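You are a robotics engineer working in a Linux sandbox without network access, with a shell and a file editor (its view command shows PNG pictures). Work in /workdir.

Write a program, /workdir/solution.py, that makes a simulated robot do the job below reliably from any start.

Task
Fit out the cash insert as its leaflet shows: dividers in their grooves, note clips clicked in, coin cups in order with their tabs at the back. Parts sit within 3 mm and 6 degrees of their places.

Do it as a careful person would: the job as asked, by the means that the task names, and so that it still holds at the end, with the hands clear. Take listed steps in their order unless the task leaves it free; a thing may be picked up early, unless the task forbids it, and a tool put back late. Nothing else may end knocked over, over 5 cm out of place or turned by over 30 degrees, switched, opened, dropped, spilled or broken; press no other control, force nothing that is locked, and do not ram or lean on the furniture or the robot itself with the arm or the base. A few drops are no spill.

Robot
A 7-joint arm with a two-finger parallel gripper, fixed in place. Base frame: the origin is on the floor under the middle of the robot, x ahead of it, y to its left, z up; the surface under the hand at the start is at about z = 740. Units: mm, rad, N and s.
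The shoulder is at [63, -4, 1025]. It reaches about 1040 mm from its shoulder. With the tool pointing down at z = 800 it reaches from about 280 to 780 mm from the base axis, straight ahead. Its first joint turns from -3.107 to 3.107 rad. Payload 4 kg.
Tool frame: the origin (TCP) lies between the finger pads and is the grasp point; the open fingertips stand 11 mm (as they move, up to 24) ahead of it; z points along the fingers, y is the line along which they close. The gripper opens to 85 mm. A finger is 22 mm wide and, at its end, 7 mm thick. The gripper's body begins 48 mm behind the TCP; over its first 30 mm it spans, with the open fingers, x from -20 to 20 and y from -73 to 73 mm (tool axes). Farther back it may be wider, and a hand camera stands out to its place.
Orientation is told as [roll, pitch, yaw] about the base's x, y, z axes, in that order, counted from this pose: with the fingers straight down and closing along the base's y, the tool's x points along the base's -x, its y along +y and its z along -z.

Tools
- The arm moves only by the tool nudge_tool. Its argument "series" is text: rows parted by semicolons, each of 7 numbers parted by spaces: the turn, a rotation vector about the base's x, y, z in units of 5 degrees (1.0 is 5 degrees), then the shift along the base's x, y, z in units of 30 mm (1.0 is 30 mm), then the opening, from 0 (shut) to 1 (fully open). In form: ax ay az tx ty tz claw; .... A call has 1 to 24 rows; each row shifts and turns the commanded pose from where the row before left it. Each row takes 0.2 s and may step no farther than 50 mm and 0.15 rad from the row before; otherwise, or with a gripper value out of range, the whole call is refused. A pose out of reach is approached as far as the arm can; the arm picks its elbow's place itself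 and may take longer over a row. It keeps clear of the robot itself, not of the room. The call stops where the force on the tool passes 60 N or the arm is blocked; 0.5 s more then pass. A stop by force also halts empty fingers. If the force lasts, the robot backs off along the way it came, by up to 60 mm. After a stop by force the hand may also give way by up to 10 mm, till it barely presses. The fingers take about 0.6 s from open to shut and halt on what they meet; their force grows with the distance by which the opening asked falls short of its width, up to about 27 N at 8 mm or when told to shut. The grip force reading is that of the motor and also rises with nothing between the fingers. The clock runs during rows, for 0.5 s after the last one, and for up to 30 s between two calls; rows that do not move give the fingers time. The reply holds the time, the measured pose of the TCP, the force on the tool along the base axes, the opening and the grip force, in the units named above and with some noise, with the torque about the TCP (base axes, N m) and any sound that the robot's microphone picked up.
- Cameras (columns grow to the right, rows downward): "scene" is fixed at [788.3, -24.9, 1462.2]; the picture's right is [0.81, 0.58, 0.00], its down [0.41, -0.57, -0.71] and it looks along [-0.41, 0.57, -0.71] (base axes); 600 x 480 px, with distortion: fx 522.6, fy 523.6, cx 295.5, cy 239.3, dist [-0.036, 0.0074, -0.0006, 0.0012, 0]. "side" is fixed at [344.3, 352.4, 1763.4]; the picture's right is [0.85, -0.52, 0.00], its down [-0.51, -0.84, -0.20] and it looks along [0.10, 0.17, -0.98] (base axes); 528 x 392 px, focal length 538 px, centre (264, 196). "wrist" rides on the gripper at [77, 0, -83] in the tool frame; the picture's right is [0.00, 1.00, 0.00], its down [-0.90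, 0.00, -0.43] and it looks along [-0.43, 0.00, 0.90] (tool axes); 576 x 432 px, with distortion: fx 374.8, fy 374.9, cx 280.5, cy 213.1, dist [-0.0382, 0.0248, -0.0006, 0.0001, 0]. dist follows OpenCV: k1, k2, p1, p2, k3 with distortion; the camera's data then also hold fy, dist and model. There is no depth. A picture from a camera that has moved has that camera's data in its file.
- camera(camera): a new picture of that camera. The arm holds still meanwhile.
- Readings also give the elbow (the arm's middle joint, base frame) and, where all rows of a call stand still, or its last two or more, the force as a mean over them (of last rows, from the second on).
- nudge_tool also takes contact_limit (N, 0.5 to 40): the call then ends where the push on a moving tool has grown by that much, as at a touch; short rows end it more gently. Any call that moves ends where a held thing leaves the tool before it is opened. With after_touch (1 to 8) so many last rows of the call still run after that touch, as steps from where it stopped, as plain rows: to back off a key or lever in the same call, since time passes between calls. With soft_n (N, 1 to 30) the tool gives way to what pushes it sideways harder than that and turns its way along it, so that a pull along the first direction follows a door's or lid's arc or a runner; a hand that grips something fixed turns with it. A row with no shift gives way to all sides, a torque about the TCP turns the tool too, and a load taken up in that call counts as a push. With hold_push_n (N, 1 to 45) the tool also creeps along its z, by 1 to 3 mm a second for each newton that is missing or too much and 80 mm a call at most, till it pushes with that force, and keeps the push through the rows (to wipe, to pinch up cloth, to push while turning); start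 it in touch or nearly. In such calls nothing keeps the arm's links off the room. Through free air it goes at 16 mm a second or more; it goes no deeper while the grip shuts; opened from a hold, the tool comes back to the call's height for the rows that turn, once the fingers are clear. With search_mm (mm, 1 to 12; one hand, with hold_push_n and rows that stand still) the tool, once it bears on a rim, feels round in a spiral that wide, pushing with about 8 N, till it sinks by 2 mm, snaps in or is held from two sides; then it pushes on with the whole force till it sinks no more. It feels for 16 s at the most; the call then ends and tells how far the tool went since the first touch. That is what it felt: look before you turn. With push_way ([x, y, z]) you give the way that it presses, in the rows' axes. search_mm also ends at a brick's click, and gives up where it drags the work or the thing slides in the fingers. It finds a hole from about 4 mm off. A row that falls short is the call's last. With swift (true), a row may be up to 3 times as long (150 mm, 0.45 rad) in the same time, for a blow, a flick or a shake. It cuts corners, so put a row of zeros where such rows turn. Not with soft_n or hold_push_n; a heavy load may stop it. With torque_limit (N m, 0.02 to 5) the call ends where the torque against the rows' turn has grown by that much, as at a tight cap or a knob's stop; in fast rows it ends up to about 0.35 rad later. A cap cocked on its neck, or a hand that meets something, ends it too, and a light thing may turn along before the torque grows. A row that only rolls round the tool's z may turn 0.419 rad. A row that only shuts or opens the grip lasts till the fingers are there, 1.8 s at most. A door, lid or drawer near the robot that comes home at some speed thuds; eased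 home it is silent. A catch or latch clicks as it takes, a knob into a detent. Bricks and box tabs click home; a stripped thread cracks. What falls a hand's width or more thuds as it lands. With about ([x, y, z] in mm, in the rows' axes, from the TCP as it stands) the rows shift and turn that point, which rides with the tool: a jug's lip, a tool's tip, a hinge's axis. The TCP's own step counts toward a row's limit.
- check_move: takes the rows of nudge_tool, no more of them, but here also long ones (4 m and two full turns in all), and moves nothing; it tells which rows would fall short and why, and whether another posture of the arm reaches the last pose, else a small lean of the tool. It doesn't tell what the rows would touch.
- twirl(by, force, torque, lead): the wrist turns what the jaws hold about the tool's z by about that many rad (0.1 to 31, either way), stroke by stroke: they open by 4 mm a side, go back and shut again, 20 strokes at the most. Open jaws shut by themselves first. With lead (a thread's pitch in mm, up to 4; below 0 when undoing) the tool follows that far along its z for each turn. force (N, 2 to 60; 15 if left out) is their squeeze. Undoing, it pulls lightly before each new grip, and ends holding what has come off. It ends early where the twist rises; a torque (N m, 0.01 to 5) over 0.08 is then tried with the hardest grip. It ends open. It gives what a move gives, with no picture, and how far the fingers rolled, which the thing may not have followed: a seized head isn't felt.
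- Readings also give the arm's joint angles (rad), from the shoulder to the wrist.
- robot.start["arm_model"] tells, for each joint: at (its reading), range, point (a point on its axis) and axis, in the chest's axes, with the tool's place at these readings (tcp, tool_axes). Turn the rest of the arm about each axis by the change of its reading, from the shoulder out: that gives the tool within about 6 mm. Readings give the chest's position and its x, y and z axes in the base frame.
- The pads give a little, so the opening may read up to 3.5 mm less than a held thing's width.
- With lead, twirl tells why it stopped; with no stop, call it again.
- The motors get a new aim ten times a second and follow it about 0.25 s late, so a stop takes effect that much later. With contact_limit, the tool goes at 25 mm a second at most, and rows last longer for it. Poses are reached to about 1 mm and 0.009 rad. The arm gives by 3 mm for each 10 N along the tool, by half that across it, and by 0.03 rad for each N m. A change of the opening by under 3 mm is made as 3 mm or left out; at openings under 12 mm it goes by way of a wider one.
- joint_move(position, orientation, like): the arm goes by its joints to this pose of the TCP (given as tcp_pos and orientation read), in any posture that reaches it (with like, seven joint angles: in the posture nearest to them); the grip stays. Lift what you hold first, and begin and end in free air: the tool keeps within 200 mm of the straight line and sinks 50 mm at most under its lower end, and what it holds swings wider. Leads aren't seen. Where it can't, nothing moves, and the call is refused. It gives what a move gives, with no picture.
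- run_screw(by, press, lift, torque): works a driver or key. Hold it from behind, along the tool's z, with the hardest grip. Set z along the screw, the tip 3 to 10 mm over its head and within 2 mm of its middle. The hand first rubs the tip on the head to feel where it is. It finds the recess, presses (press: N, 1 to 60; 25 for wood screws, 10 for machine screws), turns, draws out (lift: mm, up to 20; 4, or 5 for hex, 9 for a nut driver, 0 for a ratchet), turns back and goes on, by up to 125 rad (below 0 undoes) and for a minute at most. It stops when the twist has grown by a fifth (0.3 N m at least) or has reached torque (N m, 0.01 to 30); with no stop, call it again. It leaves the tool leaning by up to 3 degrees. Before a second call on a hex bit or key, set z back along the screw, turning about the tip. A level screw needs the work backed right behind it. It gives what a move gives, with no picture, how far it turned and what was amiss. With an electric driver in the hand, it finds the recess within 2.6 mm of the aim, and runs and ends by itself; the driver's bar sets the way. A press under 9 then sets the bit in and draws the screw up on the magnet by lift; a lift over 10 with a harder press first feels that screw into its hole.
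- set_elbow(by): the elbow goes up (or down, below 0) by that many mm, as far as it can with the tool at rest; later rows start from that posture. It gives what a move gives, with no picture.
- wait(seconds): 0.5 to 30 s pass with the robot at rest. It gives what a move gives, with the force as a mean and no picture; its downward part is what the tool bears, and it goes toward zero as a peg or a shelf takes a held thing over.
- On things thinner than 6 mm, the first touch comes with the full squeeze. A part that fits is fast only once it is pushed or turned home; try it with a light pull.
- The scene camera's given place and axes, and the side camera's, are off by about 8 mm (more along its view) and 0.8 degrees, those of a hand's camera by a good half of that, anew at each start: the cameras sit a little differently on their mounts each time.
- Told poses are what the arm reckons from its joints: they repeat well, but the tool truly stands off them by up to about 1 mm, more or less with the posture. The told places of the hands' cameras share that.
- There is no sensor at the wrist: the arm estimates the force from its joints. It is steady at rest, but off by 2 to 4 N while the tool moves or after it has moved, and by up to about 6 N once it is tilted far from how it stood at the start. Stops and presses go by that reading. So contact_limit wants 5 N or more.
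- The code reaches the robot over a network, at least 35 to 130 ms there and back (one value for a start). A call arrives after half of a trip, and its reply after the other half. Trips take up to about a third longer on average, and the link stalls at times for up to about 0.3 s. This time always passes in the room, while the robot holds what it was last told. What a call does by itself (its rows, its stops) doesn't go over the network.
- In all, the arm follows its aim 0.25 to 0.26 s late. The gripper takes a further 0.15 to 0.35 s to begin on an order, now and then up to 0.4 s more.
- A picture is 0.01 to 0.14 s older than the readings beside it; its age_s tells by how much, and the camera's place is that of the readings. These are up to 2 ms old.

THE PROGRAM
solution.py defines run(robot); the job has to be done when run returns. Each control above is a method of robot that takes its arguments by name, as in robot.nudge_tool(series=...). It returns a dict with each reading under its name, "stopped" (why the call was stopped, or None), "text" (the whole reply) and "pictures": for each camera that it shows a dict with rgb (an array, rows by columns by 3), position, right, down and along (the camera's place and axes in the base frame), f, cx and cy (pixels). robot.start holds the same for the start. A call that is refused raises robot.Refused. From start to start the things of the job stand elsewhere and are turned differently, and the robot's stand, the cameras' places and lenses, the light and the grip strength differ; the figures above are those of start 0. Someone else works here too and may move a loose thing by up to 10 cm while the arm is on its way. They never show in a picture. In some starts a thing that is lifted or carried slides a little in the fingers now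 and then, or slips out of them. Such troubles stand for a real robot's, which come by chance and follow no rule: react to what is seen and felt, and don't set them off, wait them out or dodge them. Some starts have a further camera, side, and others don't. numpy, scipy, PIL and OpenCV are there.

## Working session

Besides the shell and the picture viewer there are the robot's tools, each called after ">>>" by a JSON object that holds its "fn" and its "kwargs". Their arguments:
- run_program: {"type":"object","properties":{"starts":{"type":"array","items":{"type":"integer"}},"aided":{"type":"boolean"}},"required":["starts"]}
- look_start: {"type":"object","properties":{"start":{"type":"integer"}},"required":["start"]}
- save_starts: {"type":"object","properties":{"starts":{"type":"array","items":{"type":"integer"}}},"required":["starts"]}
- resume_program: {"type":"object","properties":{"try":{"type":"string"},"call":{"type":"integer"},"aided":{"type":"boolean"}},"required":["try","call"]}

Start 0 reads:
clock: 0.0
tcp_pos: [346.9, 275.5, 1041.4]
orientation: [0.0, 0.0, -0.002]
wrist_force: [0.0, 0.0, 0.0]
wrist_torque: [0.0, 0.0, 0.0]
grip_width: 85.3
grip_force: 0.0
joint angles: [0.66, 0.232, -0.129, 1.609, 0.03, 1.302, 2.346]
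elbow: [139.0, 54.9, 1433.9]
chest position: [-0.0, 0.2, 1024.9]
chest axes: [[1.0, 0.0, 0.0], [0.0, 1.0, 0.0], [0.0, 0.0, 1.0]]
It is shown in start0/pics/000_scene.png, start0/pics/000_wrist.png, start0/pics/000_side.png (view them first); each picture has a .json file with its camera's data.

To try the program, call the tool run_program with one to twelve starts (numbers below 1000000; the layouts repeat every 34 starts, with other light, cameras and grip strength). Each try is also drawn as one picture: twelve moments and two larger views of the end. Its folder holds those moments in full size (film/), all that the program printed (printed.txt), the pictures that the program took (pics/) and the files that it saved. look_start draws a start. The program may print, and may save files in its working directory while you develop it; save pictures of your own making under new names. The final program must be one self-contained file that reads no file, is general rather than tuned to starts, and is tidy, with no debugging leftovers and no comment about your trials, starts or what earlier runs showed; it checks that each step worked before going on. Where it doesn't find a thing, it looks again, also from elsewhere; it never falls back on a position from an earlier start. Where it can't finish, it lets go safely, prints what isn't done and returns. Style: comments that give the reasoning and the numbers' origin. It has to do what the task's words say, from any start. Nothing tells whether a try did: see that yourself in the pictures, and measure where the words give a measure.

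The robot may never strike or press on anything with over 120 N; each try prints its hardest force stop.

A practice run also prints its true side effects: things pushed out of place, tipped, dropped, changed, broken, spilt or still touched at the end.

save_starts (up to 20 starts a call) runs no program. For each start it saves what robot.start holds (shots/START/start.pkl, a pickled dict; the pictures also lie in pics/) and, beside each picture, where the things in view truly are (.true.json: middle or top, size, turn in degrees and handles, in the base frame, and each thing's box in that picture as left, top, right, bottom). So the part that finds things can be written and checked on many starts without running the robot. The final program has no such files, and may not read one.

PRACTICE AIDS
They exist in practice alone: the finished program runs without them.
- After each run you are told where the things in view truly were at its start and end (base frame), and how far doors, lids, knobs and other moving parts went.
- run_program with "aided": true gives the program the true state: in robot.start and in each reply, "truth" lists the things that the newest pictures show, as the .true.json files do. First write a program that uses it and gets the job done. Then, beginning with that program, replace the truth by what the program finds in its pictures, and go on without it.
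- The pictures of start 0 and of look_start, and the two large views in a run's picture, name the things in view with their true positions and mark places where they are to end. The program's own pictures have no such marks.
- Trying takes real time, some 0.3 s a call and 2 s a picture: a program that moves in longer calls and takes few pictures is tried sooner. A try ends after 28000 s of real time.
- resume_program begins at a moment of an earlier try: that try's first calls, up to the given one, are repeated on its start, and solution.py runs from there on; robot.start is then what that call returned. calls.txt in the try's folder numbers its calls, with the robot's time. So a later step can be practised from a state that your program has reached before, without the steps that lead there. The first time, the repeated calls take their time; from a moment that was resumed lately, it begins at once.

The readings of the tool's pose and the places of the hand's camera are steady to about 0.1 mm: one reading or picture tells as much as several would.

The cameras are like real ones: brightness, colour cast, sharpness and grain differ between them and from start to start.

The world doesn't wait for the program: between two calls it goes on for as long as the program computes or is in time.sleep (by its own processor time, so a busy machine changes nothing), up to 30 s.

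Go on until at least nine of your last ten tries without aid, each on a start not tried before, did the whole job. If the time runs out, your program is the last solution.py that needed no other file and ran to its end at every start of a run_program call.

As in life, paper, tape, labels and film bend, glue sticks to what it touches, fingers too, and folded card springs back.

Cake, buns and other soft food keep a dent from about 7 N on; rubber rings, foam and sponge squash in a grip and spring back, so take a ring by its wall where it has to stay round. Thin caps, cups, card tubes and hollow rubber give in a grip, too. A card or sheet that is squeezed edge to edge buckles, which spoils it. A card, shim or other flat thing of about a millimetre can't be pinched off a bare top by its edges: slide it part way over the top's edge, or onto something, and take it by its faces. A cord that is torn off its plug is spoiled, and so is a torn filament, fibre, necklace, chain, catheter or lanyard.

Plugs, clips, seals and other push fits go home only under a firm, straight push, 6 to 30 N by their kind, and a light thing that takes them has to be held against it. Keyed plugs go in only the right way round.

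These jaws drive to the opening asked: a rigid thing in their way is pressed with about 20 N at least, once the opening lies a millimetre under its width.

```bash
cd /workdir; ls -laR . | head -60; cat start0/pics/*.json; nproc; free -g; python3 -c "import cv2, numpy, scipy, sys; print(cv2.__version__, numpy.__version__, scipy.__version__, sys.version)"
```

```text
.:
total 16
drwxr-xr-x  4 agent agent 4096 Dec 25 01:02 .
drwxr-xr-x 22 root  root  4096 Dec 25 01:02 ..
drwxr-xr-x  2 agent agent 4096 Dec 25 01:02 pics
drwxr-xr-x  3 agent agent 4096 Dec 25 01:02 start0

./pics:
total 8
drwxr-xr-x 2 agent agent 4096 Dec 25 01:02 .
drwxr-xr-x 4 agent agent 4096 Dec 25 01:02 ..

./start0:
total 12
drwxr-xr-x 3 agent agent 4096 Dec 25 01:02 .
drwxr-xr-x 4 agent agent 4096 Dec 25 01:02 ..
drwxr-xr-x 2 agent agent 4096 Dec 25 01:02 pics

./start0/pics:
total 1076
drwxr-xr-x 2 agent agent   4096 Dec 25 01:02 .
drwxr-xr-x 3 agent agent   4096 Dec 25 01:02 ..
-rw-r--r-- 1 agent agent    272 Jan  1  1970 000_scene.json
-rw-r--r-- 1 agent agent 444430 Jan  1  1970 000_scene.png
-rw-r--r-- 1 agent agent    196 Jan  1  1970 000_side.json
-rw-r--r-- 1 agent agent 306611 Jan  1  1970 000_side.png
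-rw-r--r-- 1 agent agent    273 Jan  1  1970 000_wrist.json
-rw-r--r-- 1 agent agent 325765 Jan  1  1970 000_wrist.png
{"position": [788.3, -24.9, 1462.2], "right": [0.8111, 0.5849, 0.0], "down": [0.4125, -0.5721, -0.7089], "along": [-0.4146, 0.575, -0.7053], "f": 522.6, "cx": 295.5, "cy": 239.3, "fy": 523.6, "dist": [-0.036, 0.0074, -0.0006, 0.0012, 0], "model": "radial", "age_s": 0.089}{"position": [344.3, 352.4, 1763.4], "right": [0.8548, -0.5189, 0.0], "down": [-0.5088, -0.8382, -0.1961], "along": [0.1018, 0.1677, -0.9806], "f": 538.5, "cx": 264.0, "cy": 196.0, "age_s": 0.113}{"position": [270.0, 275.6, 1124.4], "right": [0.0021, 1.0, 0.0009], "down": [0.9027, -0.0023, 0.4302], "along": [0.4302, -0.0002, -0.9027], "f": 374.8, "cx": 280.5, "cy": 213.1, "fy": 374.9, "dist": [-0.0382, 0.0248, -0.0006, 0.0001, 0], "model": "radial", "age_s": 0.038}2
               total        used        free      shared  buff/cache   available
Mem:               3           0           3           0           0           3
Swap:              0           0           0
4.12.0 2.3.5 1.16.1 3.13.15 (main, Aug  5 2026, 12:25:43) [GCC 15.3.0]
```

View /workdir/start0/pics/000_scene.png

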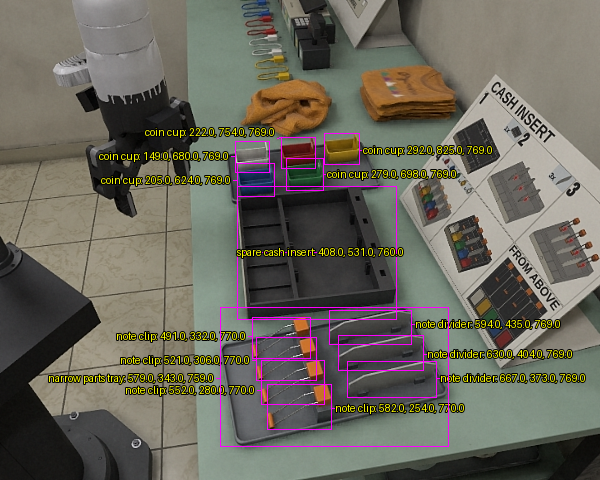

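View /workdir/start0/pics/000_wrist.png

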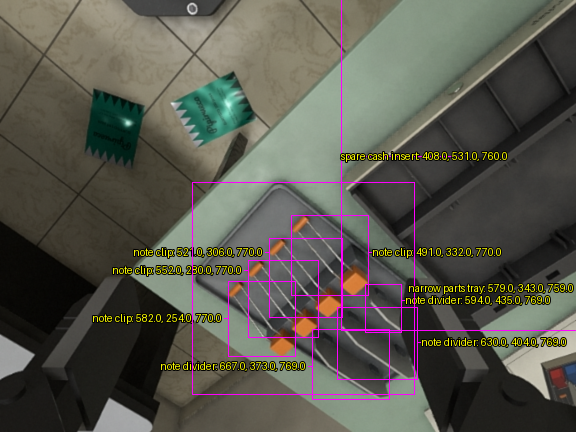

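View /workdir/start0/pics/000_side.png

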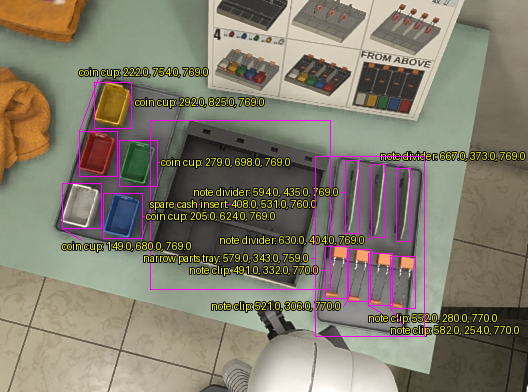

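>>> {"fn": "save_starts", "kwargs": {"starts": [0,1,2,3,4,5,6,7,8,9,10,11,12,13,14,15,16,17,18,19]}}

```text
shots/0: start.pkl, pics/000_scene.true.json, pics/000_wrist.true.json, pics/000_side.true.json
shots/1: start.pkl, pics/000_scene.true.json, pics/000_wrist.true.json, pics/000_side.true.json
shots/2: start.pkl, pics/000_scene.true.json, pics/000_wrist.true.json, pics/000_side.true.json
shots/3: start.pkl, pics/000_scene.true.json, pics/000_wrist.true.json, pics/000_side.true.json
shots/4: start.pkl, pics/000_scene.true.json, pics/000_wrist.true.json, pics/000_side.true.json
shots/5: start.pkl, pics/000_scene.true.json, pics/000_wrist.true.json, pics/000_side.true.json
shots/6: start.pkl, pics/000_scene.true.json, pics/000_wrist.true.json, pics/000_side.true.json
shots/7: start.pkl, pics/000_scene.true.json, pics/000_wrist.true.json, pics/000_side.true.json
shots/8: start.pkl, pics/000_scene.true.json, pics/000_wrist.true.json, pics/000_side.true.json
shots/9: start.pkl, pics/000_scene.true.json, pics/000_wrist.true.json, pics/000_side.true.json
shots/10: start.pkl, pics/000_scene.true.json, pics/000_wrist.true.json, pics/000_side.true.json
shots/11: start.pkl, pics/000_scene.true.json, pics/000_wrist.true.json, pics/000_side.true.json
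shots/12: start.pkl, pics/000_scene.true.json, pics/000_wrist.true.json, pics/000_side.true.json
shots/13: start.pkl, pics/000_scene.true.json, pics/000_wrist.true.json, pics/000_side.true.json
shots/14: start.pkl, pics/000_scene.true.json, pics/000_wrist.true.json, pics/000_side.true.json
shots/15: start.pkl, pics/000_scene.true.json, pics/000_wrist.true.json, pics/000_side.true.json
shots/16: start.pkl, pics/000_scene.true.json, pics/000_wrist.true.json, pics/000_side.true.json
shots/17: start.pkl, pics/000_scene.true.json, pics/000_wrist.true.json, pics/000_side.true.json
shots/18: start.pkl, pics/000_scene.true.json, pics/000_wrist.true.json, pics/000_side.true.json
shots/19: start.pkl, pics/000_scene.true.json, pics/000_wrist.true.json, pics/000_side.true.json
```

>>> {"fn": "look_start", "kwargs": {"start": 1}}

```text
clock: 0.0
tcp_pos: [445.1, 311.9, 1059.6]
orientation: [0.0, 0.0, 0.0]
wrist_force: [0.0, 0.0, 0.0]
wrist_torque: [0.0, 0.0, 0.0]
grip_width: 85.2
grip_force: 0.0
joint angles: [0.63, 0.452, -0.08, 1.23, 0.035, 1.459, 2.435]
elbow: [210.9, 103.9, 1402.9]
chest position: [-0.0, -0.1, 1024.9]
chest axes: [[1.0, 0.0002, 0.0], [-0.0002, 1.0, 0.0], [0.0, 0.0, 1.0]]
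pictures: runs/002_start1/pics/000_scene.png, runs/002_start1/pics/000_wrist.png, runs/002_start1/pics/000_side.png
```

>>> {"fn": "save_starts", "kwargs": {"starts": [20,21,22,23,24,25,26,27,28,29,30,31,32,33]}}

```text
shots/20: start.pkl, pics/000_scene.true.json, pics/000_wrist.true.json, pics/000_side.true.json
shots/21: start.pkl, pics/000_scene.true.json, pics/000_wrist.true.json, pics/000_side.true.json
shots/22: start.pkl, pics/000_scene.true.json, pics/000_wrist.true.json, pics/000_side.true.json
shots/23: start.pkl, pics/000_scene.true.json, pics/000_wrist.true.json, pics/000_side.true.json
shots/24: start.pkl, pics/000_scene.true.json, pics/000_wrist.true.json, pics/000_side.true.json
shots/25: start.pkl, pics/000_scene.true.json, pics/000_wrist.true.json, pics/000_side.true.json
shots/26: start.pkl, pics/000_scene.true.json, pics/000_wrist.true.json, pics/000_side.true.json
shots/27: start.pkl, pics/000_scene.true.json, pics/000_wrist.true.json, pics/000_side.true.json
shots/28: start.pkl, pics/000_scene.true.json, pics/000_wrist.true.json, pics/000_side.true.json
shots/29: start.pkl, pics/000_scene.true.json, pics/000_wrist.true.json, pics/000_side.true.json
shots/30: start.pkl, pics/000_scene.true.json, pics/000_wrist.true.json, pics/000_side.true.json
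shots/31: start.pkl, pics/000_scene.true.json, pics/000_wrist.true.json, pics/000_side.true.json
shots/32: start.pkl, pics/000_scene.true.json, pics/000_wrist.true.json, pics/000_side.true.json
shots/33: start.pkl, pics/000_scene.true.json, pics/000_wrist.true.json, pics/000_side.true.json
```

```bash
cd /workdir; ls shots/0 shots/0/pics; cat shots/0/pics/000_scene.true.json; echo; python3 -c "
import pickle
s=pickle.load(open('shots/0/start.pkl','rb'))
for k,v in s.items():
    if k=='pictures':
        for c,p in v.items(): print(c,{a:(b if a!='rgb' else b.shape) for a,b in p.items()})
    else: print(k,v)
"
```

```text
shots/0:
pics
start.pkl

shots/0/pics:
000_scene.json
000_scene.png
000_scene.true.json
000_side.json
000_side.png
000_side.true.json
000_wrist.json
000_wrist.png
000_wrist.true.json
{"time_s": 0.0, "things": [{"name": "spare cash insert", "centre": [408.0, 531.0, 760.0], "size": [276.0, 253.0, 40.0], "yaw": -46.0, "tilt": 0, "foot_top_z": [740.0, 780.0], "box": [237, 186, 396, 319]}, {"name": "note divider", "centre": [594.0, 435.0, 769.0], "size": [3.0, 135.0, 50.0], "yaw": -40.0, "tilt": 0, "foot_top_z": [744.0, 794.0], "box": [329, 310, 411, 344]}, {"name": "note divider", "centre": [630.0, 404.0, 769.0], "size": [3.0, 135.0, 50.0], "yaw": -40.0, "tilt": 0, "foot_top_z": [744.0, 794.0], "box": [338, 335, 423, 370]}, {"name": "note divider", "centre": [667.0, 373.0, 769.0], "size": [3.0, 135.0, 50.0], "yaw": -40.0, "tilt": 0, "foot_top_z": [744.0, 794.0], "box": [347, 361, 436, 397]}, {"name": "coin cup", "centre": [149.0, 680.0, 769.0], "size": [50.0, 72.0, 50.0], "yaw": -45.0, "tilt": 0, "foot_top_z": [744.0, 794.0], "box": [235, 141, 269, 172]}, {"name": "coin cup", "centre": [292.0, 825.0, 769.0], "size": [50.0, 72.0, 50.0], "yaw": -45.0, "tilt":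 0, "foot_top_z": [744.0, 794.0], "box": [324, 133, 359, 164]}, {"name": "coin cup", "centre": [279.0, 698.0, 769.0], "size": [50.0, 72.0, 50.0], "yaw": -45.0, "tilt": 0, "foot_top_z": [744.0, 794.0], "box": [286, 158, 323, 190]}, {"name": "coin cup", "centre": [205.0, 624.0, 769.0], "size": [50.0, 72.0, 50.0], "yaw": -45.0, "tilt": 0, "foot_top_z": [744.0, 794.0], "box": [237, 163, 274, 196]}, {"name": "coin cup", "centre": [222.0, 754.0, 769.0], "size": [50.0, 72.0, 50.0], "yaw": -45.0, "tilt": 0, "foot_top_z": [744.0, 794.0], "box": [281, 137, 315, 168]}, {"name": "note clip", "centre": [491.0, 332.0, 770.0], "size": [24.0, 92.0, 48.0], "yaw": -40.0, "tilt": 3, "foot_top_z": [744.0, 797.0], "box": [252, 317, 310, 358]}, {"name": "note clip", "centre": [521.0, 306.0, 770.0], "size": [24.0, 92.0, 48.0], "yaw": -40.0, "tilt": 3, "foot_top_z": [744.0, 797.0], "box": [256, 337, 316, 380]}, {"name": "note clip", "centre": [552.0, 280.0, 770.0], "size": [24.0, 92.0, 48.0], "yaw": -40.0, "tilt": 3, "foot_top_z": [744.0, 797.0], "box": [261, 360, 324, 404]}, {"name": "note clip", "centre": [582.0, 254.0, 770.0], "size": [24.0, 92.0, 48.0], "yaw": -40.0, "tilt": 3, "foot_top_z": [744.0, 797.0], "box": [267, 384, 331, 429]}, {"name": "narrow parts tray", "centre": [579.0, 343.0, 759.0], "size": [170.0, 320.0, 38.0], "yaw": -40.0, "tilt": 0, "foot_top_z": [740.0, 778.0], "box": [220, 307, 448, 446]}]}
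stopped None
text clock: 0.0
tcp_pos: [346.9, 275.5, 1041.4]
orientation: [0.0, 0.0, -0.002]
wrist_force: [0.0, 0.0, 0.0]
wrist_torque: [0.0, 0.0, 0.0]
grip_width: 85.3
grip_force: 0.0
joint angles: [0.66, 0.232, -0.129, 1.609, 0.03, 1.302, 2.346]
elbow: [139.0, 54.9, 1433.9]
chest position: [-0.0, 0.2, 1024.9]
chest axes: [[1.0, 0.0, 0.0], [0.0, 1.0, 0.0], [0.0, 0.0, 1.0]]
clock 0.0
tcp_pos [346.9, 275.5, 1041.4]
orientation [0.0, 0.0, -0.002]
wrist_force [0.0, 0.0, 0.0]
wrist_torque [0.0, 0.0, 0.0]
grip_width 85.3
grip_force 0.0
joint angles [0.66, 0.232, -0.129, 1.609, 0.03, 1.302, 2.346]
elbow [139.0, 54.9, 1433.9]
chest position [-0.0, 0.2, 1024.9]
chest axes [[1.0, 0.0, 0.0], [0.0, 1.0, 0.0], [0.0, 0.0, 1.0]]
scene {'position': array([ 788.3,  -24.9, 1462.2]), 'right': array([0.8111, 0.5849, 0.    ]), 'down': array([ 0.4125, -0.5721, -0.7089]), 'along': array([-0.4146,  0.575 , -0.7053]), 'f': 522.6, 'cx': 295.5, 'cy': 239.3, 'fy': 523.6, 'dist': array([-0.036 ,  0.0074, -0.0006,  0.0012,  0.    ]), 'model': 'radial', 'age_s': 0.089, 'rgb': (480, 600, 3)}
wrist {'position': array([ 270. ,  275.6, 1124.4]), 'right': array([2.1e-03, 1.0e+00, 9.0e-04]), 'down': array([ 0.9027, -0.0023,  0.4302]), 'along': array([ 4.302e-01, -2.000e-04, -9.027e-01]), 'f': 374.8, 'cx': 280.5, 'cy': 213.1, 'fy': 374.9, 'dist': array([-0.0382,  0.0248, -0.0006,  0.0001,  0.    ]), 'model': 'radial', 'age_s': 0.038, 'rgb': (432, 576, 3)}
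side {'position': array([ 344.3,  352.4, 1763.4]), 'right': array([ 0.8548, -0.5189,  0.    ]), 'down': array([-0.5088, -0.8382, -0.1961]), 'along': array([ 0.1018,  0.1677, -0.9806]), 'f': 538.5, 'cx': 264.0, 'cy': 196.0, 'age_s': 0.113, 'rgb': (392, 528, 3)}
arm_model {'at': [0.65904, 0.23248, -0.12968, 1.60954, 0.03019, 1.30132, 2.3459], 'range': [[-3.05433, 3.05433], [-2.19911, 2.19911], [-3.05433, 3.05433], [0.03491, 2.53073], [-3.05433, 3.05433], [-2.04204, 2.04204], [-3.05433, 3.05433]], 'point': [[60.0, 0.0, -128.4], [63.3, -4.3, 0.0], [105.5, 20.4, 204.7], [139.3, 54.6, 409.6], [275.7, 202.3, 354.4], [347.2, 275.2, 326.2], [347.0, 275.5, 158.8]], 'axis': [[0.0, 0.0, 1.0], [-0.6123, 0.7906, 0.0], [-0.1821, -0.1411, -0.9731], [-0.7067, 0.7069, 0.0298], [-0.6761, -0.6872, 0.266], [-0.7127, 0.7015, 0.0007], [0.0003, -0.0007, 1.0]], 'slides': [False, False, False, False, False, False, False], 'tcp': [347.0, 275.6, 16.7], 'tool_axes': [[-1.0, 0.0023, 0.0003], [0.0023, 1.0, 0.0007], [-0.0003, 0.0007, -1.0]]}
```

```bash
cd /workdir; mkdir -p tmp; cat > tmp/mont.py <<'E'
import cv2, numpy as np, sys
def mont(files, cols, out, scale=1.0, size=None):
    ims=[cv2.imread(f) for f in files]
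    ims=[i if i is not None else np.zeros((100,100,3),np.uint8) for i in ims]
    if size is None: size=(int(ims[0].shape[1]*scale),int(ims[0].shape[0]*scale))
    ims=[cv2.resize(i,size,interpolation=cv2.INTER_AREA if scale<1 else cv2.INTER_CUBIC) for i in ims]
    while len(ims)%cols: ims.append(np.zeros_like(ims[0]))
    cv2.imwrite(out,np.vstack([np.hstack(ims[i:i+cols]) for i in range(0,len(ims),cols)]))
if __name__=='__main__':
    mont(sys.argv[4:],int(sys.argv[2]),sys.argv[1],float(sys.argv[3]))
E
python3 tmp/mont.py tmp/a.png 3 1 shots/{1,2,3,4,5,6,7,8,9}/pics/000_scene.png
python3 - <<'E'
import json,pickle,numpy as np
for i in range(34):
    s=pickle.load(open(f'shots/{i}/start.pkl','rb'))
    th={}
    for c in s['pictures']:
        for t in json.load(open(f'shots/{i}/pics/000_{c}.true.json'))['things']:
            th[(t['name'],tuple(t['centre']))]=t
    names={}
    for (n,c),t in th.items(): names.setdefault(n,[]).append(t)
    print(i,list(s['pictures']),s['tcp_pos'],s['pictures']['scene']['position'],s['pictures']['scene']['rgb'].shape, s['pictures']['wrist']['f'])
    print('    ',' | '.join(f"{n[-7:]} x{len(v)} {[int(a) for a in v[0]['centre']]} {[int(a) for a in v[0]['size']]} {int(v[0]['yaw'])}" for n,v in names.items()))
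E
```

```text
0 ['scene', 'wrist', 'side'] [346.9, 275.5, 1041.4] [ 788.3  -24.9 1462.2] (480, 600, 3) 374.8
      insert x1 [408, 531, 760] [276, 253, 40] -46 | divider x3 [594, 435, 769] [3, 135, 50] -40 | oin cup x5 [149, 680, 769] [50, 72, 50] -45 | te clip x4 [491, 332, 770] [24, 92, 48] -40 | ts tray x1 [579, 343, 759] [170, 320, 38] -40
1 ['scene', 'wrist', 'side'] [445.1, 311.9, 1059.6] [-350.7  728.8 1403.7] (480, 600, 3) 374.8
      insert x1 [305, 511, 760] [276, 253, 40] -42 | divider x3 [562, 449, 769] [3, 135, 50] -47 | oin cup x5 [48, 679, 769] [50, 72, 50] -40 | te clip x4 [448, 359, 770] [24, 92, 48] -47 | ts tray x1 [536, 360, 759] [170, 320, 38] -47
2 ['scene', 'wrist', 'side'] [457.4, -42.9, 1025.4] [-291.   664.6 1447.6] (480, 600, 3) 374.8Traceback (most recent call last):
  File "<stdin>", line 11, in <module>
  File "<stdin>", line 11, in <genexpr>
KeyError: 'size'
```

View /workdir/tmp/a.png

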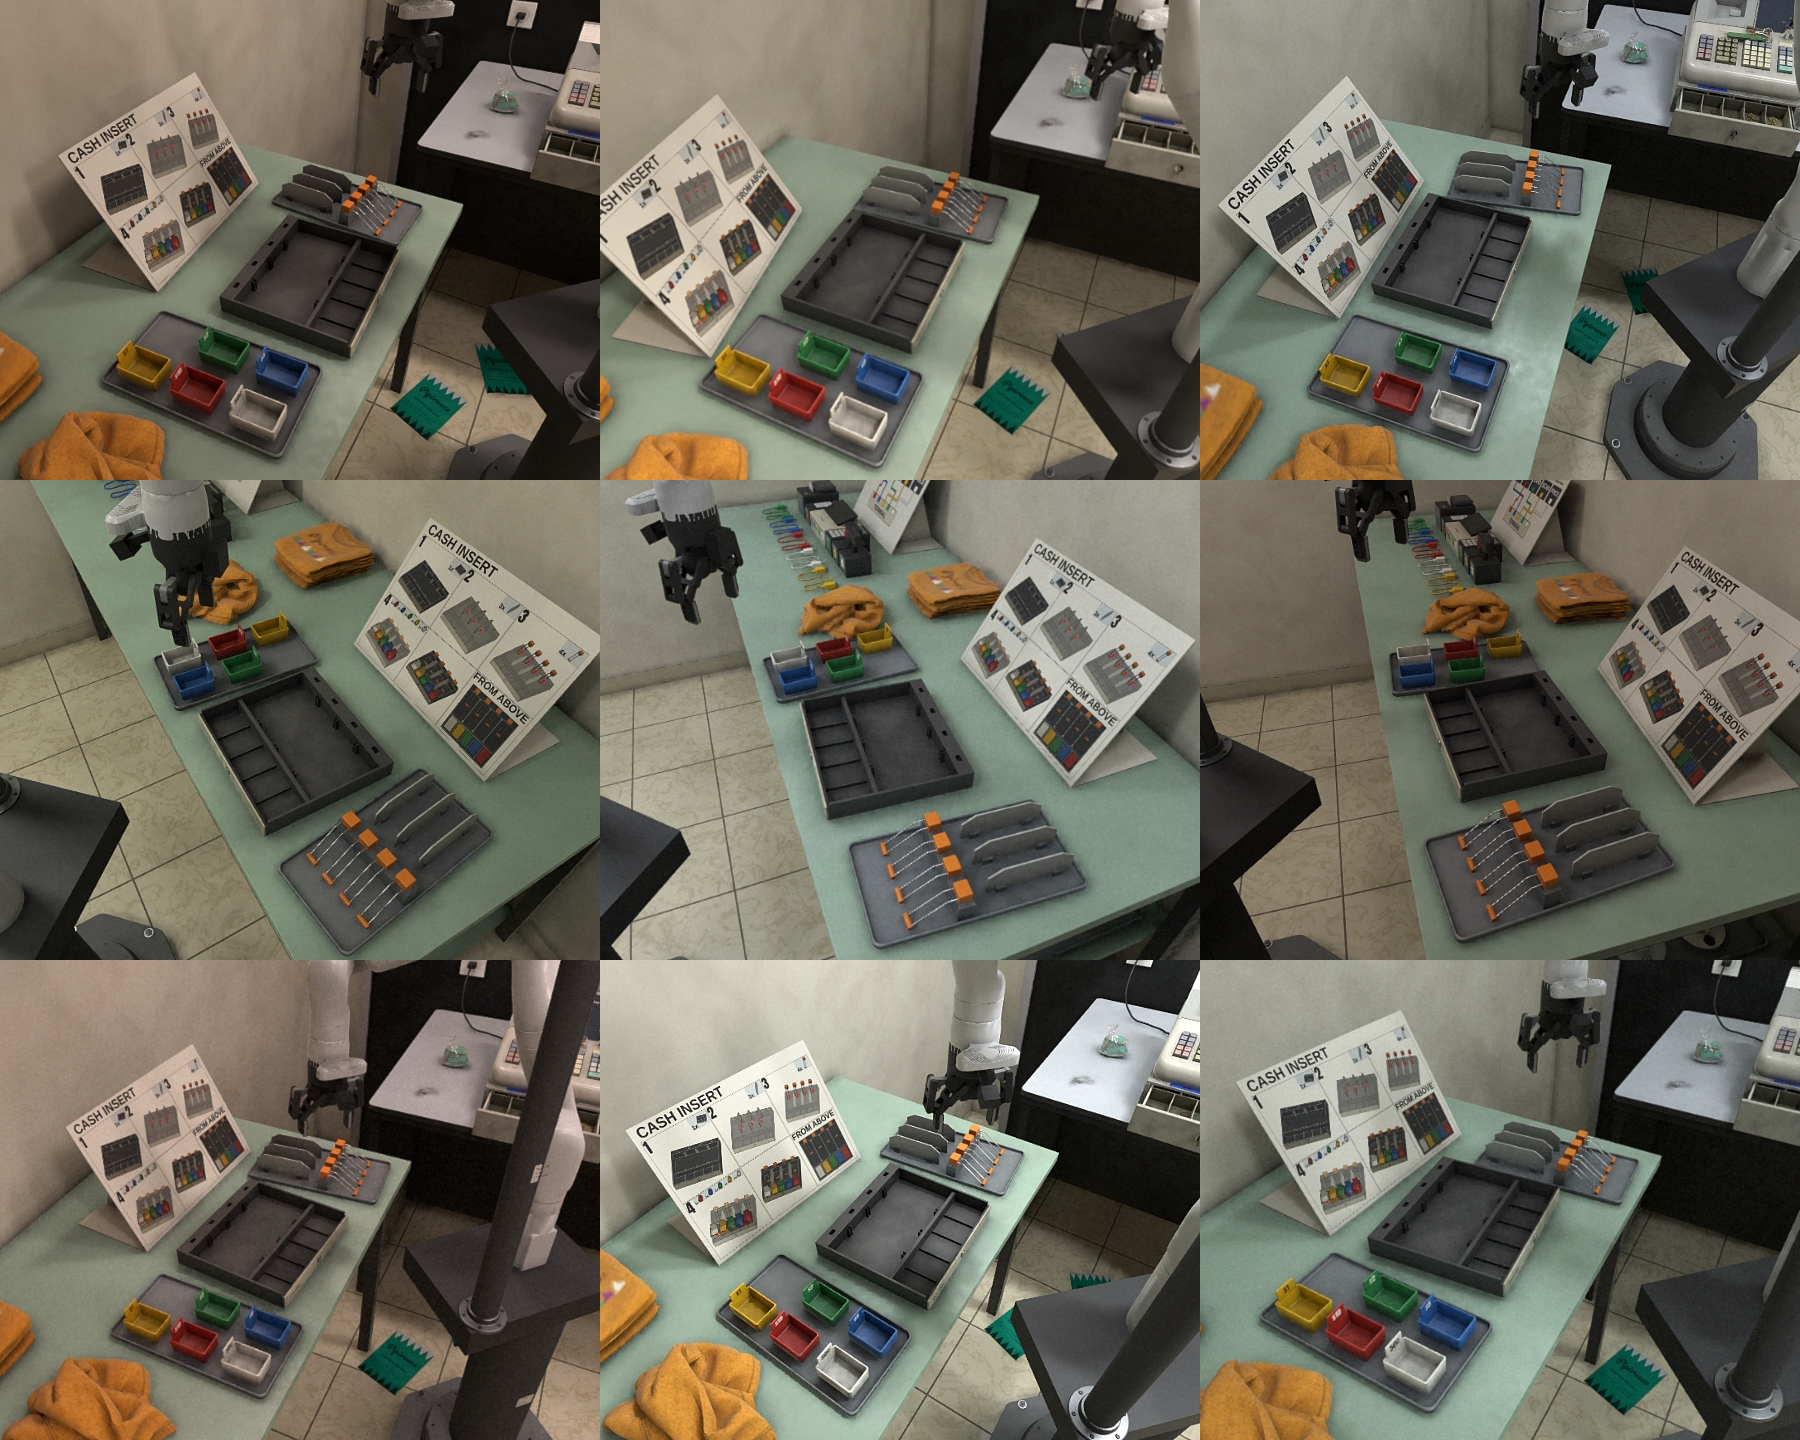

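```bash
cd /workdir; python3 - <<'E'
import json,pickle,numpy as np
for i in range(34):
    s=pickle.load(open(f'shots/{i}/start.pkl','rb'))
    th={}
    for c in s['pictures']:
        for t in json.load(open(f'shots/{i}/pics/000_{c}.true.json'))['things']:
            if 'size' not in t: 
                print('   ??',t); continue
            th[(t['name'],tuple(t['centre']))]=t
    names={}
    for (n,c),t in th.items(): names.setdefault(n,[]).append(t)
    print(i,list(s['pictures']),s['tcp_pos'],s['pictures']['scene']['position'],s['pictures']['scene']['rgb'].shape, s['pictures']['wrist']['f'])
    print('    ',' | '.join(f"{n[-7:]} x{len(v)} {[int(a) for a in v[0]['centre']]} {int(v[0]['yaw'])}" for n,v in names.items()))
E
python3 tmp/mont.py tmp/a.png 3 1 shots/{1,2,3,4,5,6,7,8,9}/pics/000_side.png
```

```text
0 ['scene', 'wrist', 'side'] [346.9, 275.5, 1041.4] [ 788.3  -24.9 1462.2] (480, 600, 3) 374.8
      insert x1 [408, 531, 760] -46 | divider x3 [594, 435, 769] -40 | oin cup x5 [149, 680, 769] -45 | te clip x4 [491, 332, 770] -40 | ts tray x1 [579, 343, 759] -40
1 ['scene', 'wrist', 'side'] [445.1, 311.9, 1059.6] [-350.7  728.8 1403.7] (480, 600, 3) 374.8
      insert x1 [305, 511, 760] -42 | divider x3 [562, 449, 769] -47 | oin cup x5 [48, 679, 769] -40 | te clip x4 [448, 359, 770] -47 | ts tray x1 [536, 360, 759] -47
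   ?? {'name': 'drawer lock key', 'centre': [414.0, -240.0, 828.0], 'handles': [[413.0, -239.0, 828.0]], 'moves': 'turns', 'axis': [0.71, -0.71, 0.0], 'pivot': [424.0, -250.0, 828.0], 'now': 0.0, 'shut_open': [0.0, 90.0], 'box': [577, 166, 581, 176]}
   ?? {'name': 'minus key', 'centre': [628.0, -290.0, 927.0], 'moves': 'slides', 'axis': [0.17, -0.17, -0.97], 'now': -0.0, 'shut_open': [0.0, 3.0], 'box': [542, 83, 548, 90]}
   ?? {'name': 'drawer lock key', 'centre': [414.0, -240.0, 828.0], 'handles': [[413.0, -239.0, 828.0]], 'moves': 'turns', 'axis': [0.71, -0.71, 0.0], 'pivot': [424.0, -250.0, 828.0], 'now': 0.0, 'shut_open': [0.0, 90.0], 'box': [-16, 78, 15, 103]}
   ?? {'name': 'minus key', 'centre': [628.0, -290.0, 927.0], 'moves': 'slides', 'axis': [0.17, -0.17, -0.97], 'now': -0.0, 'shut_open': [0.0, 3.0]}
   ?? {'name': 'drawer lock key', 'centre': [414.0, -240.0, 828.0], 'handles': [[413.0, -239.0, 828.0]], 'moves': 'turns', 'axis': [0.71, -0.71, 0.0], 'pivot': [424.0, -250.0, 828.0], 'now': 0.0, 'shut_open': [0.0, 90.0]}
   ?? {'name': 'minus key', 'centre': [628.0, -290.0, 927.0], 'moves': 'slides', 'axis': [0.17, -0.17, -0.97], 'now': -0.0, 'shut_open': [0.0, 3.0]}
2 ['scene', 'wrist', 'side'] [457.4, -42.9, 1025.4] [-291.   664.6 1447.6] (480, 600, 3) 374.8
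      insert x1 [402, 460, 760] -44 | divider x3 [604, 363, 769] -41 | oin cup x5 [115, 586, 769] -45 | te clip x4 [498, 262, 770] -42 | coin x1 [502, -264, 821] 81
3 ['scene', 'wrist', 'side'] [435.8, 296.1, 1023.6] [-223.   758.1 1542.1] (480, 600, 3) 374.8
      insert x1 [390, 538, 760] -46 | divider x3 [554, 402, 769] -37 | oin cup x5 [78, 677, 769] -45 | te clip x4 [457, 293, 770] -37 | ts tray x1 [545, 310, 759] -37
4 ['scene', 'wrist', 'side'] [287.3, 359.2, 1050.4] [ 568.1 -182.3 1504. ] (480, 600, 3) 374.8
      insert x1 [415, 404, 760] -46 | divider x3 [629, 333, 769] -39 | oin cup x5 [134, 562, 769] -49 | te clip x4 [529, 227, 770] -39 | ts tray x1 [238, 600, 746] -49
5 ['scene', 'wrist', 'side'] [122.7, 443.1, 1021.7] [ 683.8 -106.2 1403.8] (480, 600, 3) 374.8
      insert x1 [372, 517, 760] -49 | divider x3 [623, 427, 769] -49 | oin cup x5 [74, 672, 769] -43 | te clip x4 [505, 341, 770] -49 | ts tray x1 [174, 720, 746] -43
6 ['scene', 'wrist', 'side'] [205.1, 411.4, 1081.3] [ 735.9 -193.7 1335.7] (480, 600, 3) 374.8
      insert x1 [393, 473, 760] -43 | divider x3 [585, 351, 769] -40 | oin cup x5 [89, 600, 769] -49 | te clip x4 [483, 247, 770] -40 | ts tray x1 [193, 638, 746] -49
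7 ['scene', 'wrist', 'side'] [294.6, 352.7, 992.0] [-651.4  776.1 1645.9] (480, 600, 3) 374.8
      insert x1 [272, 491, 760] -50 | divider x3 [488, 377, 769] -40 | oin cup x5 [-19, 622, 769] -45 | te clip x4 [385, 274, 770] -40 | ts tray x1 [473, 285, 759] -40 | leaflet x1 [543, 640, 873] -48
8 ['scene', 'wrist', 'side'] [373.0, 269.6, 1003.2] [-255.4  516.9 1478.1] (480, 600, 3) 374.8
      insert x1 [364, 375, 760] -43 | divider x3 [602, 303, 769] -40 | oin cup x5 [89, 543, 769] -47 | te clip x4 [499, 199, 770] -40 | ts tray x2 [587, 211, 759] -40
9 ['scene', 'wrist', 'side'] [503.1, 252.8, 986.5] [-370.3  619.1 1392.3] (480, 600, 3) 374.8
      insert x1 [381, 451, 760] -39 | divider x3 [544, 315, 769] -41 | oin cup x5 [93, 598, 769] -45 | te clip x4 [440, 212, 770] -41 | ts tray x1 [528, 223, 759] -41 | leaflet x1 [629, 612, 873] -47
10 ['scene', 'wrist', 'side'] [419.1, 188.7, 1035.3] [-145.2  423.3 1590.1] (480, 600, 3) 374.8
      insert x1 [376, 447, 760] -47 | divider x3 [642, 376, 769] -48 | oin cup x5 [93, 613, 769] -42 | te clip x4 [526, 288, 770] -48 | ts tray x1 [614, 287, 759] -48
11 ['scene', 'wrist', 'side'] [188.1, 425.4, 1093.8] [ 340.7 -247.6 1426.6] (480, 600, 3) 374.8
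      insert x1 [315, 452, 760] -45 | divider x3 [524, 353, 769] -46 | oin cup x5 [29, 623, 769] -55 | te clip x4 [410, 262, 770] -47 | ts tray x1 [137, 650, 746] -55
12 ['scene', 'wrist', 'side'] [378.2, 278.7, 1073.7] [-417.6  476.2 1426.5] (480, 600, 3) 374.8
      insert x1 [278, 417, 760] -41 | divider x3 [490, 304, 769] -46 | oin cup x5 [-23, 557, 769] -49 | te clip x4 [377, 213, 770] -47 | ts tray x1 [465, 214, 759] -46 | leaflet x1 [514, 619, 873] -43
13 ['scene', 'wrist', 'side'] [187.9, 419.5, 1015.3] [ 854.6 -325.6 1756.2] (480, 600, 3) 374.8
      insert x1 [404, 402, 760] -48 | divider x3 [647, 340, 769] -41 | oin cup x5 [163, 572, 769] -45 | te clip x4 [542, 238, 770] -41 | ts tray x1 [265, 617, 746] -45
14 ['scene', 'wrist', 'side'] [529.7, 1.0, 988.6] [-456.4  395.7 1811. ] (480, 600, 3) 374.8
      insert x1 [366, 369, 760] -44 | divider x3 [599, 295, 769] -49 | oin cup x5 [95, 509, 769] -37 | te clip x4 [481, 208, 770] -49 | ts tray x1 [570, 206, 759] -49
15 ['scene', 'wrist', 'side'] [435.6, 148.2, 1085.4] [-119.8  570.6 1582.2] (480, 600, 3) 374.8
      insert x1 [487, 481, 760] -49 | divider x3 [667, 337, 769] -46 | oin cup x5 [181, 629, 769] -46 | te clip x4 [554, 245, 770] -46 | ts tray x1 [642, 247, 759] -46
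16 ['scene', 'wrist', 'side'] [498.0, 142.9, 1012.1] [-230.5  671.2 1337.3] (480, 600, 3) 374.8
      insert x1 [484, 402, 760] -144 | divider x3 [672, 291, 769] -43 | oin cup x5 [190, 541, 769] -46 | te clip x4 [564, 192, 770] -43 | ts tray x1 [653, 199, 759] -43
17 ['scene', 'wrist', 'side'] [178.7, 457.1, 1014.7] [ 655.7 -175.4 1374. ] (480, 600, 3) 374.8
      insert x1 [393, 469, 760] -47 | divider x3 [633, 428, 769] -46 | oin cup x5 [175, 654, 769] -45 | te clip x4 [521, 335, 770] -46 | ts tray x1 [277, 699, 746] -45
18 ['scene', 'wrist', 'side'] [245.8, 389.5, 1049.4] [ 712.  -531.6 1670.4] (480, 600, 3) 374.8
      insert x1 [408, 320, 760] -134 | divider x3 [595, 246, 769] -45 | oin cup x5 [114, 427, 769] -34 | te clip x4 [483, 153, 770] -46 | ts tray x1 [205, 491, 746] -34
   ?? {'name': 'drawer lock key', 'centre': [449.0, -275.0, 828.0], 'handles': [[448.0, -274.0, 828.0]], 'moves': 'turns', 'axis': [0.71, -0.71, 0.0], 'pivot': [460.0, -286.0, 828.0], 'now': 0.0, 'shut_open': [0.0, 90.0], 'box': [552, 153, 556, 163]}
   ?? {'name': 'drawer lock key', 'centre': [449.0, -275.0, 828.0], 'handles': [[448.0, -274.0, 828.0]], 'moves': 'turns', 'axis': [0.71, -0.71, 0.0], 'pivot': [460.0, -286.0, 828.0], 'now': 0.0, 'shut_open': [0.0, 90.0]}
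   ?? {'name': 'drawer lock key', 'centre': [449.0, -275.0, 828.0], 'handles': [[448.0, -274.0, 828.0]], 'moves': 'turns', 'axis': [0.71, -0.71, 0.0], 'pivot': [460.0, -286.0, 828.0], 'now': 0.0, 'shut_open': [0.0, 90.0]}
19 ['scene', 'wrist', 'side'] [487.6, 26.6, 1090.4] [ -81.6  550.1 1615.1] (480, 600, 3) 374.8
      insert x1 [450, 458, 760] -46 | divider x3 [642, 322, 769] -44 | oin cup x5 [127, 564, 769] -43 | te clip x4 [532, 227, 770] -44 | ts tray x1 [621, 232, 759] -44 | coin x1 [537, -300, 821] 81
20 ['scene', 'wrist', 'side'] [510.1, 187.8, 999.1] [-915.8 1019.  1712.8] (480, 600, 3) 374.8
      insert x1 [295, 364, 760] -52 | divider x3 [540, 298, 769] -36 | oin cup x5 [23, 525, 769] -42 | te clip x4 [444, 188, 770] -36 | ts tray x1 [531, 205, 759] -36
21 ['scene', 'wrist', 'side'] [333.9, 303.2, 1097.0] [ 444.6 -577.  1595.1] (480, 600, 3) 374.8
      insert x1 [357, 440, 760] -133 | divider x3 [560, 352, 769] -34 | oin cup x5 [83, 553, 769] -44 | te clip x4 [469, 238, 770] -34 | ts tray x1 [556, 259, 759] -34
22 ['scene', 'wrist', 'side'] [368.3, 275.8, 1040.2] [-593.4  408.3 1565.9] (480, 600, 3) 374.8
      insert x1 [414, 353, 760] 53 | divider x3 [608, 235, 769] -41 | oin cup x5 [91, 441, 769] -44 | te clip x4 [504, 133, 770] -41 | ts tray x2 [592, 143, 759] -41
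   ?? {'name': 'drawer lock key', 'centre': [449.0, -204.0, 828.0], 'handles': [[448.0, -204.0, 828.0]], 'moves': 'turns', 'axis': [0.71, -0.71, 0.0], 'pivot': [460.0, -215.0, 828.0], 'now': 0.0, 'shut_open': [0.0, 90.0]}
   ?? {'name': 'minus key', 'centre': [663.0, -255.0, 927.0], 'moves': 'slides', 'axis': [0.17, -0.17, -0.97], 'now': -0.0, 'shut_open': [0.0, 3.0], 'box': [582, 97, 591, 105]}
   ?? {'name': 'drawer lock key', 'centre': [449.0, -204.0, 828.0], 'handles': [[448.0, -204.0, 828.0]], 'moves': 'turns', 'axis': [0.71, -0.71, 0.0], 'pivot': [460.0, -215.0, 828.0], 'now': 0.0, 'shut_open': [0.0, 90.0], 'box': [-18, 116, -5, 132]}
   ?? {'name': 'minus key', 'centre': [663.0, -255.0, 927.0], 'moves': 'slides', 'axis': [0.17, -0.17, -0.97], 'now': -0.0, 'shut_open': [0.0, 3.0]}
   ?? {'name': 'drawer lock key', 'centre': [449.0, -204.0, 828.0], 'handles': [[448.0, -204.0, 828.0]], 'moves': 'turns', 'axis': [0.71, -0.71, 0.0], 'pivot': [460.0, -215.0, 828.0], 'now': 0.0, 'shut_open': [0.0, 90.0]}
   ?? {'name': 'minus key', 'centre': [663.0, -255.0, 927.0], 'moves': 'slides', 'axis': [0.17, -0.17, -0.97], 'now': -0.0, 'shut_open': [0.0, 3.0]}
23 ['scene', 'wrist', 'side'] [456.5, 52.4, 1074.2] [-225.8  501.1 1534.3] (480, 600, 3) 374.8
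      insert x1 [402, 482, 760] -49 | divider x3 [624, 387, 769] -42 | oin cup x5 [126, 629, 769] -48 | te clip x4 [517, 288, 770] -42 | coin x1 [537, -229, 821] 81
24 ['scene', 'wrist', 'side'] [362.9, 283.0, 999.0] [ 629.5 -573.  1695.5] (480, 600, 3) 374.8
      insert x1 [405, 334, 760] -123 | divider x3 [622, 236, 769] -40 | oin cup x5 [88, 436, 769] -43 | te clip x4 [520, 132, 770] -40 | ts tray x2 [188, 485, 746] -43 | leaflet x1 [572, 597, 873] -51
25 ['scene', 'wrist', 'side'] [396.2, 233.3, 1095.8] [-225.3  488.7 1548. ] (480, 600, 3) 374.8
      insert x1 [354, 493, 760] -42 | divider x3 [547, 387, 769] -46 | oin cup x5 [40, 618, 769] -50 | te clip x4 [434, 295, 770] -46 | ts tray x1 [523, 297, 759] -46
26 ['scene', 'wrist', 'side'] [267.7, 421.4, 1004.4] [ 547.3 -601.6 1560.8] (480, 600, 3) 374.8
      insert x1 [305, 376, 760] -125 | divider x3 [535, 300, 769] -48 | oin cup x5 [33, 561, 769] -52 | te clip x4 [419, 211, 770] -48 | ts tray x2 [140, 593, 746] -52 | leaflet x1 [463, 689, 873] -45
27 ['scene', 'wrist', 'side'] [441.6, 315.4, 1047.1] [ 596.9 -181.5 1540.8] (480, 600, 3) 374.8
      insert x1 [360, 372, 760] -141 | divider x3 [580, 278, 769] -39 | oin cup x5 [29, 491, 769] -44 | te clip x4 [478, 173, 770] -40 | ts tray x1 [566, 186, 759] -39 | leaflet x1 [636, 531, 873] -43
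28 ['scene', 'wrist', 'side'] [36.6, 458.3, 1022.1] [ 516.4 -133.6 1500.1] (480, 600, 3) 374.8
      insert x1 [467, 537, 760] -50 | divider x3 [648, 382, 769] -51 | oin cup x5 [113, 631, 769] -46 | te clip x4 [528, 299, 770] -51 | ts tray x1 [215, 674, 746] -46
29 ['scene', 'wrist', 'side'] [413.1, 201.6, 1048.6] [-217.8  628.  1461.7] (480, 600, 3) 374.8
      insert x1 [437, 446, 760] -49 | divider x3 [633, 323, 769] -40 | oin cup x5 [148, 606, 769] -50 | te clip x4 [531, 219, 770] -40 | ts tray x1 [619, 231, 759] -40
30 ['scene', 'wrist', 'side'] [354.8, 264.5, 1063.4] [-816.9 1162.8 1750. ] (480, 600, 3) 374.8
      insert x1 [382, 535, 760] -43 | divider x3 [623, 422, 769] -54 | oin cup x5 [98, 665, 769] -41 | te clip x4 [498, 347, 770] -54 | ts tray x1 [586, 337, 759] -54
31 ['scene', 'wrist', 'side'] [341.7, 307.5, 1045.2] [7.1820e+02 1.5000e+00 1.5541e+03] (480, 600, 3) 374.8
      insert x1 [422, 498, 760] -49 | divider x3 [647, 392, 769] -53 | oin cup x5 [120, 640, 769] -46 | te clip x4 [524, 314, 770] -53 | ts tray x1 [612, 306, 759] -53
32 ['scene', 'wrist', 'side'] [282.6, 358.9, 1074.9] [ 548.3 -203.9 1529.7] (480, 600, 3) 374.8
      insert x1 [350, 346, 760] -50 | divider x3 [568, 275, 769] -44 | oin cup x5 [61, 504, 769] -42 | te clip x4 [458, 179, 770] -44 | ts tray x1 [161, 555, 746] -42 | leaflet x1 [571, 589, 873] -52
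33 ['scene', 'wrist', 'side'] [211.9, 408.1, 1080.4] [-433.6  417.3 1369.7] (480, 600, 3) 374.8
      insert x1 [289, 497, 760] -49 | divider x3 [501, 379, 769] -50 | oin cup x5 [16, 635, 769] -43 | te clip x4 [381, 295, 770] -50 | ts tray x2 [470, 291, 759] -50
```

View /workdir/tmp/a.png

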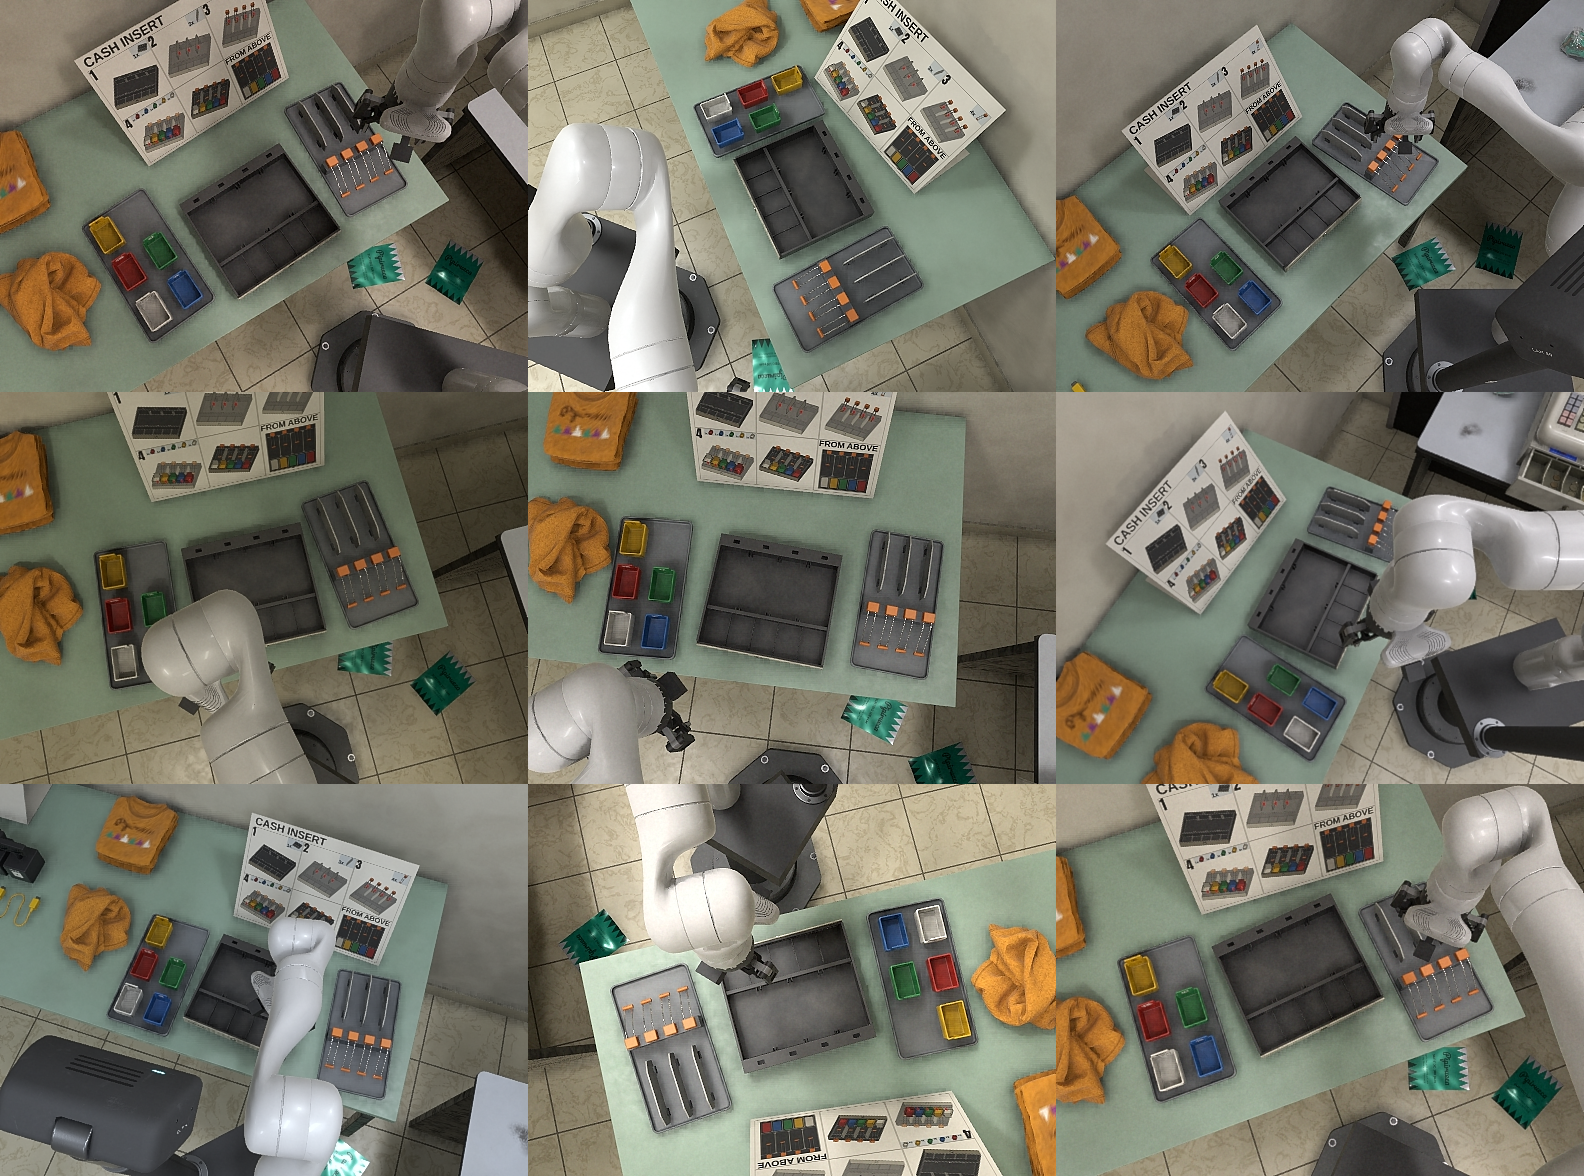

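```bash
cd /workdir; python3 tmp/mont.py tmp/a.png 3 1 shots/{16,18,21,22,24,26,27,20,30}/pics/000_scene.png; python3 tmp/mont.py tmp/b.png 3 1 shots/{16,18,21,22,24,26,27,20,30}/pics/000_side.png
```

```text
(no output)
```

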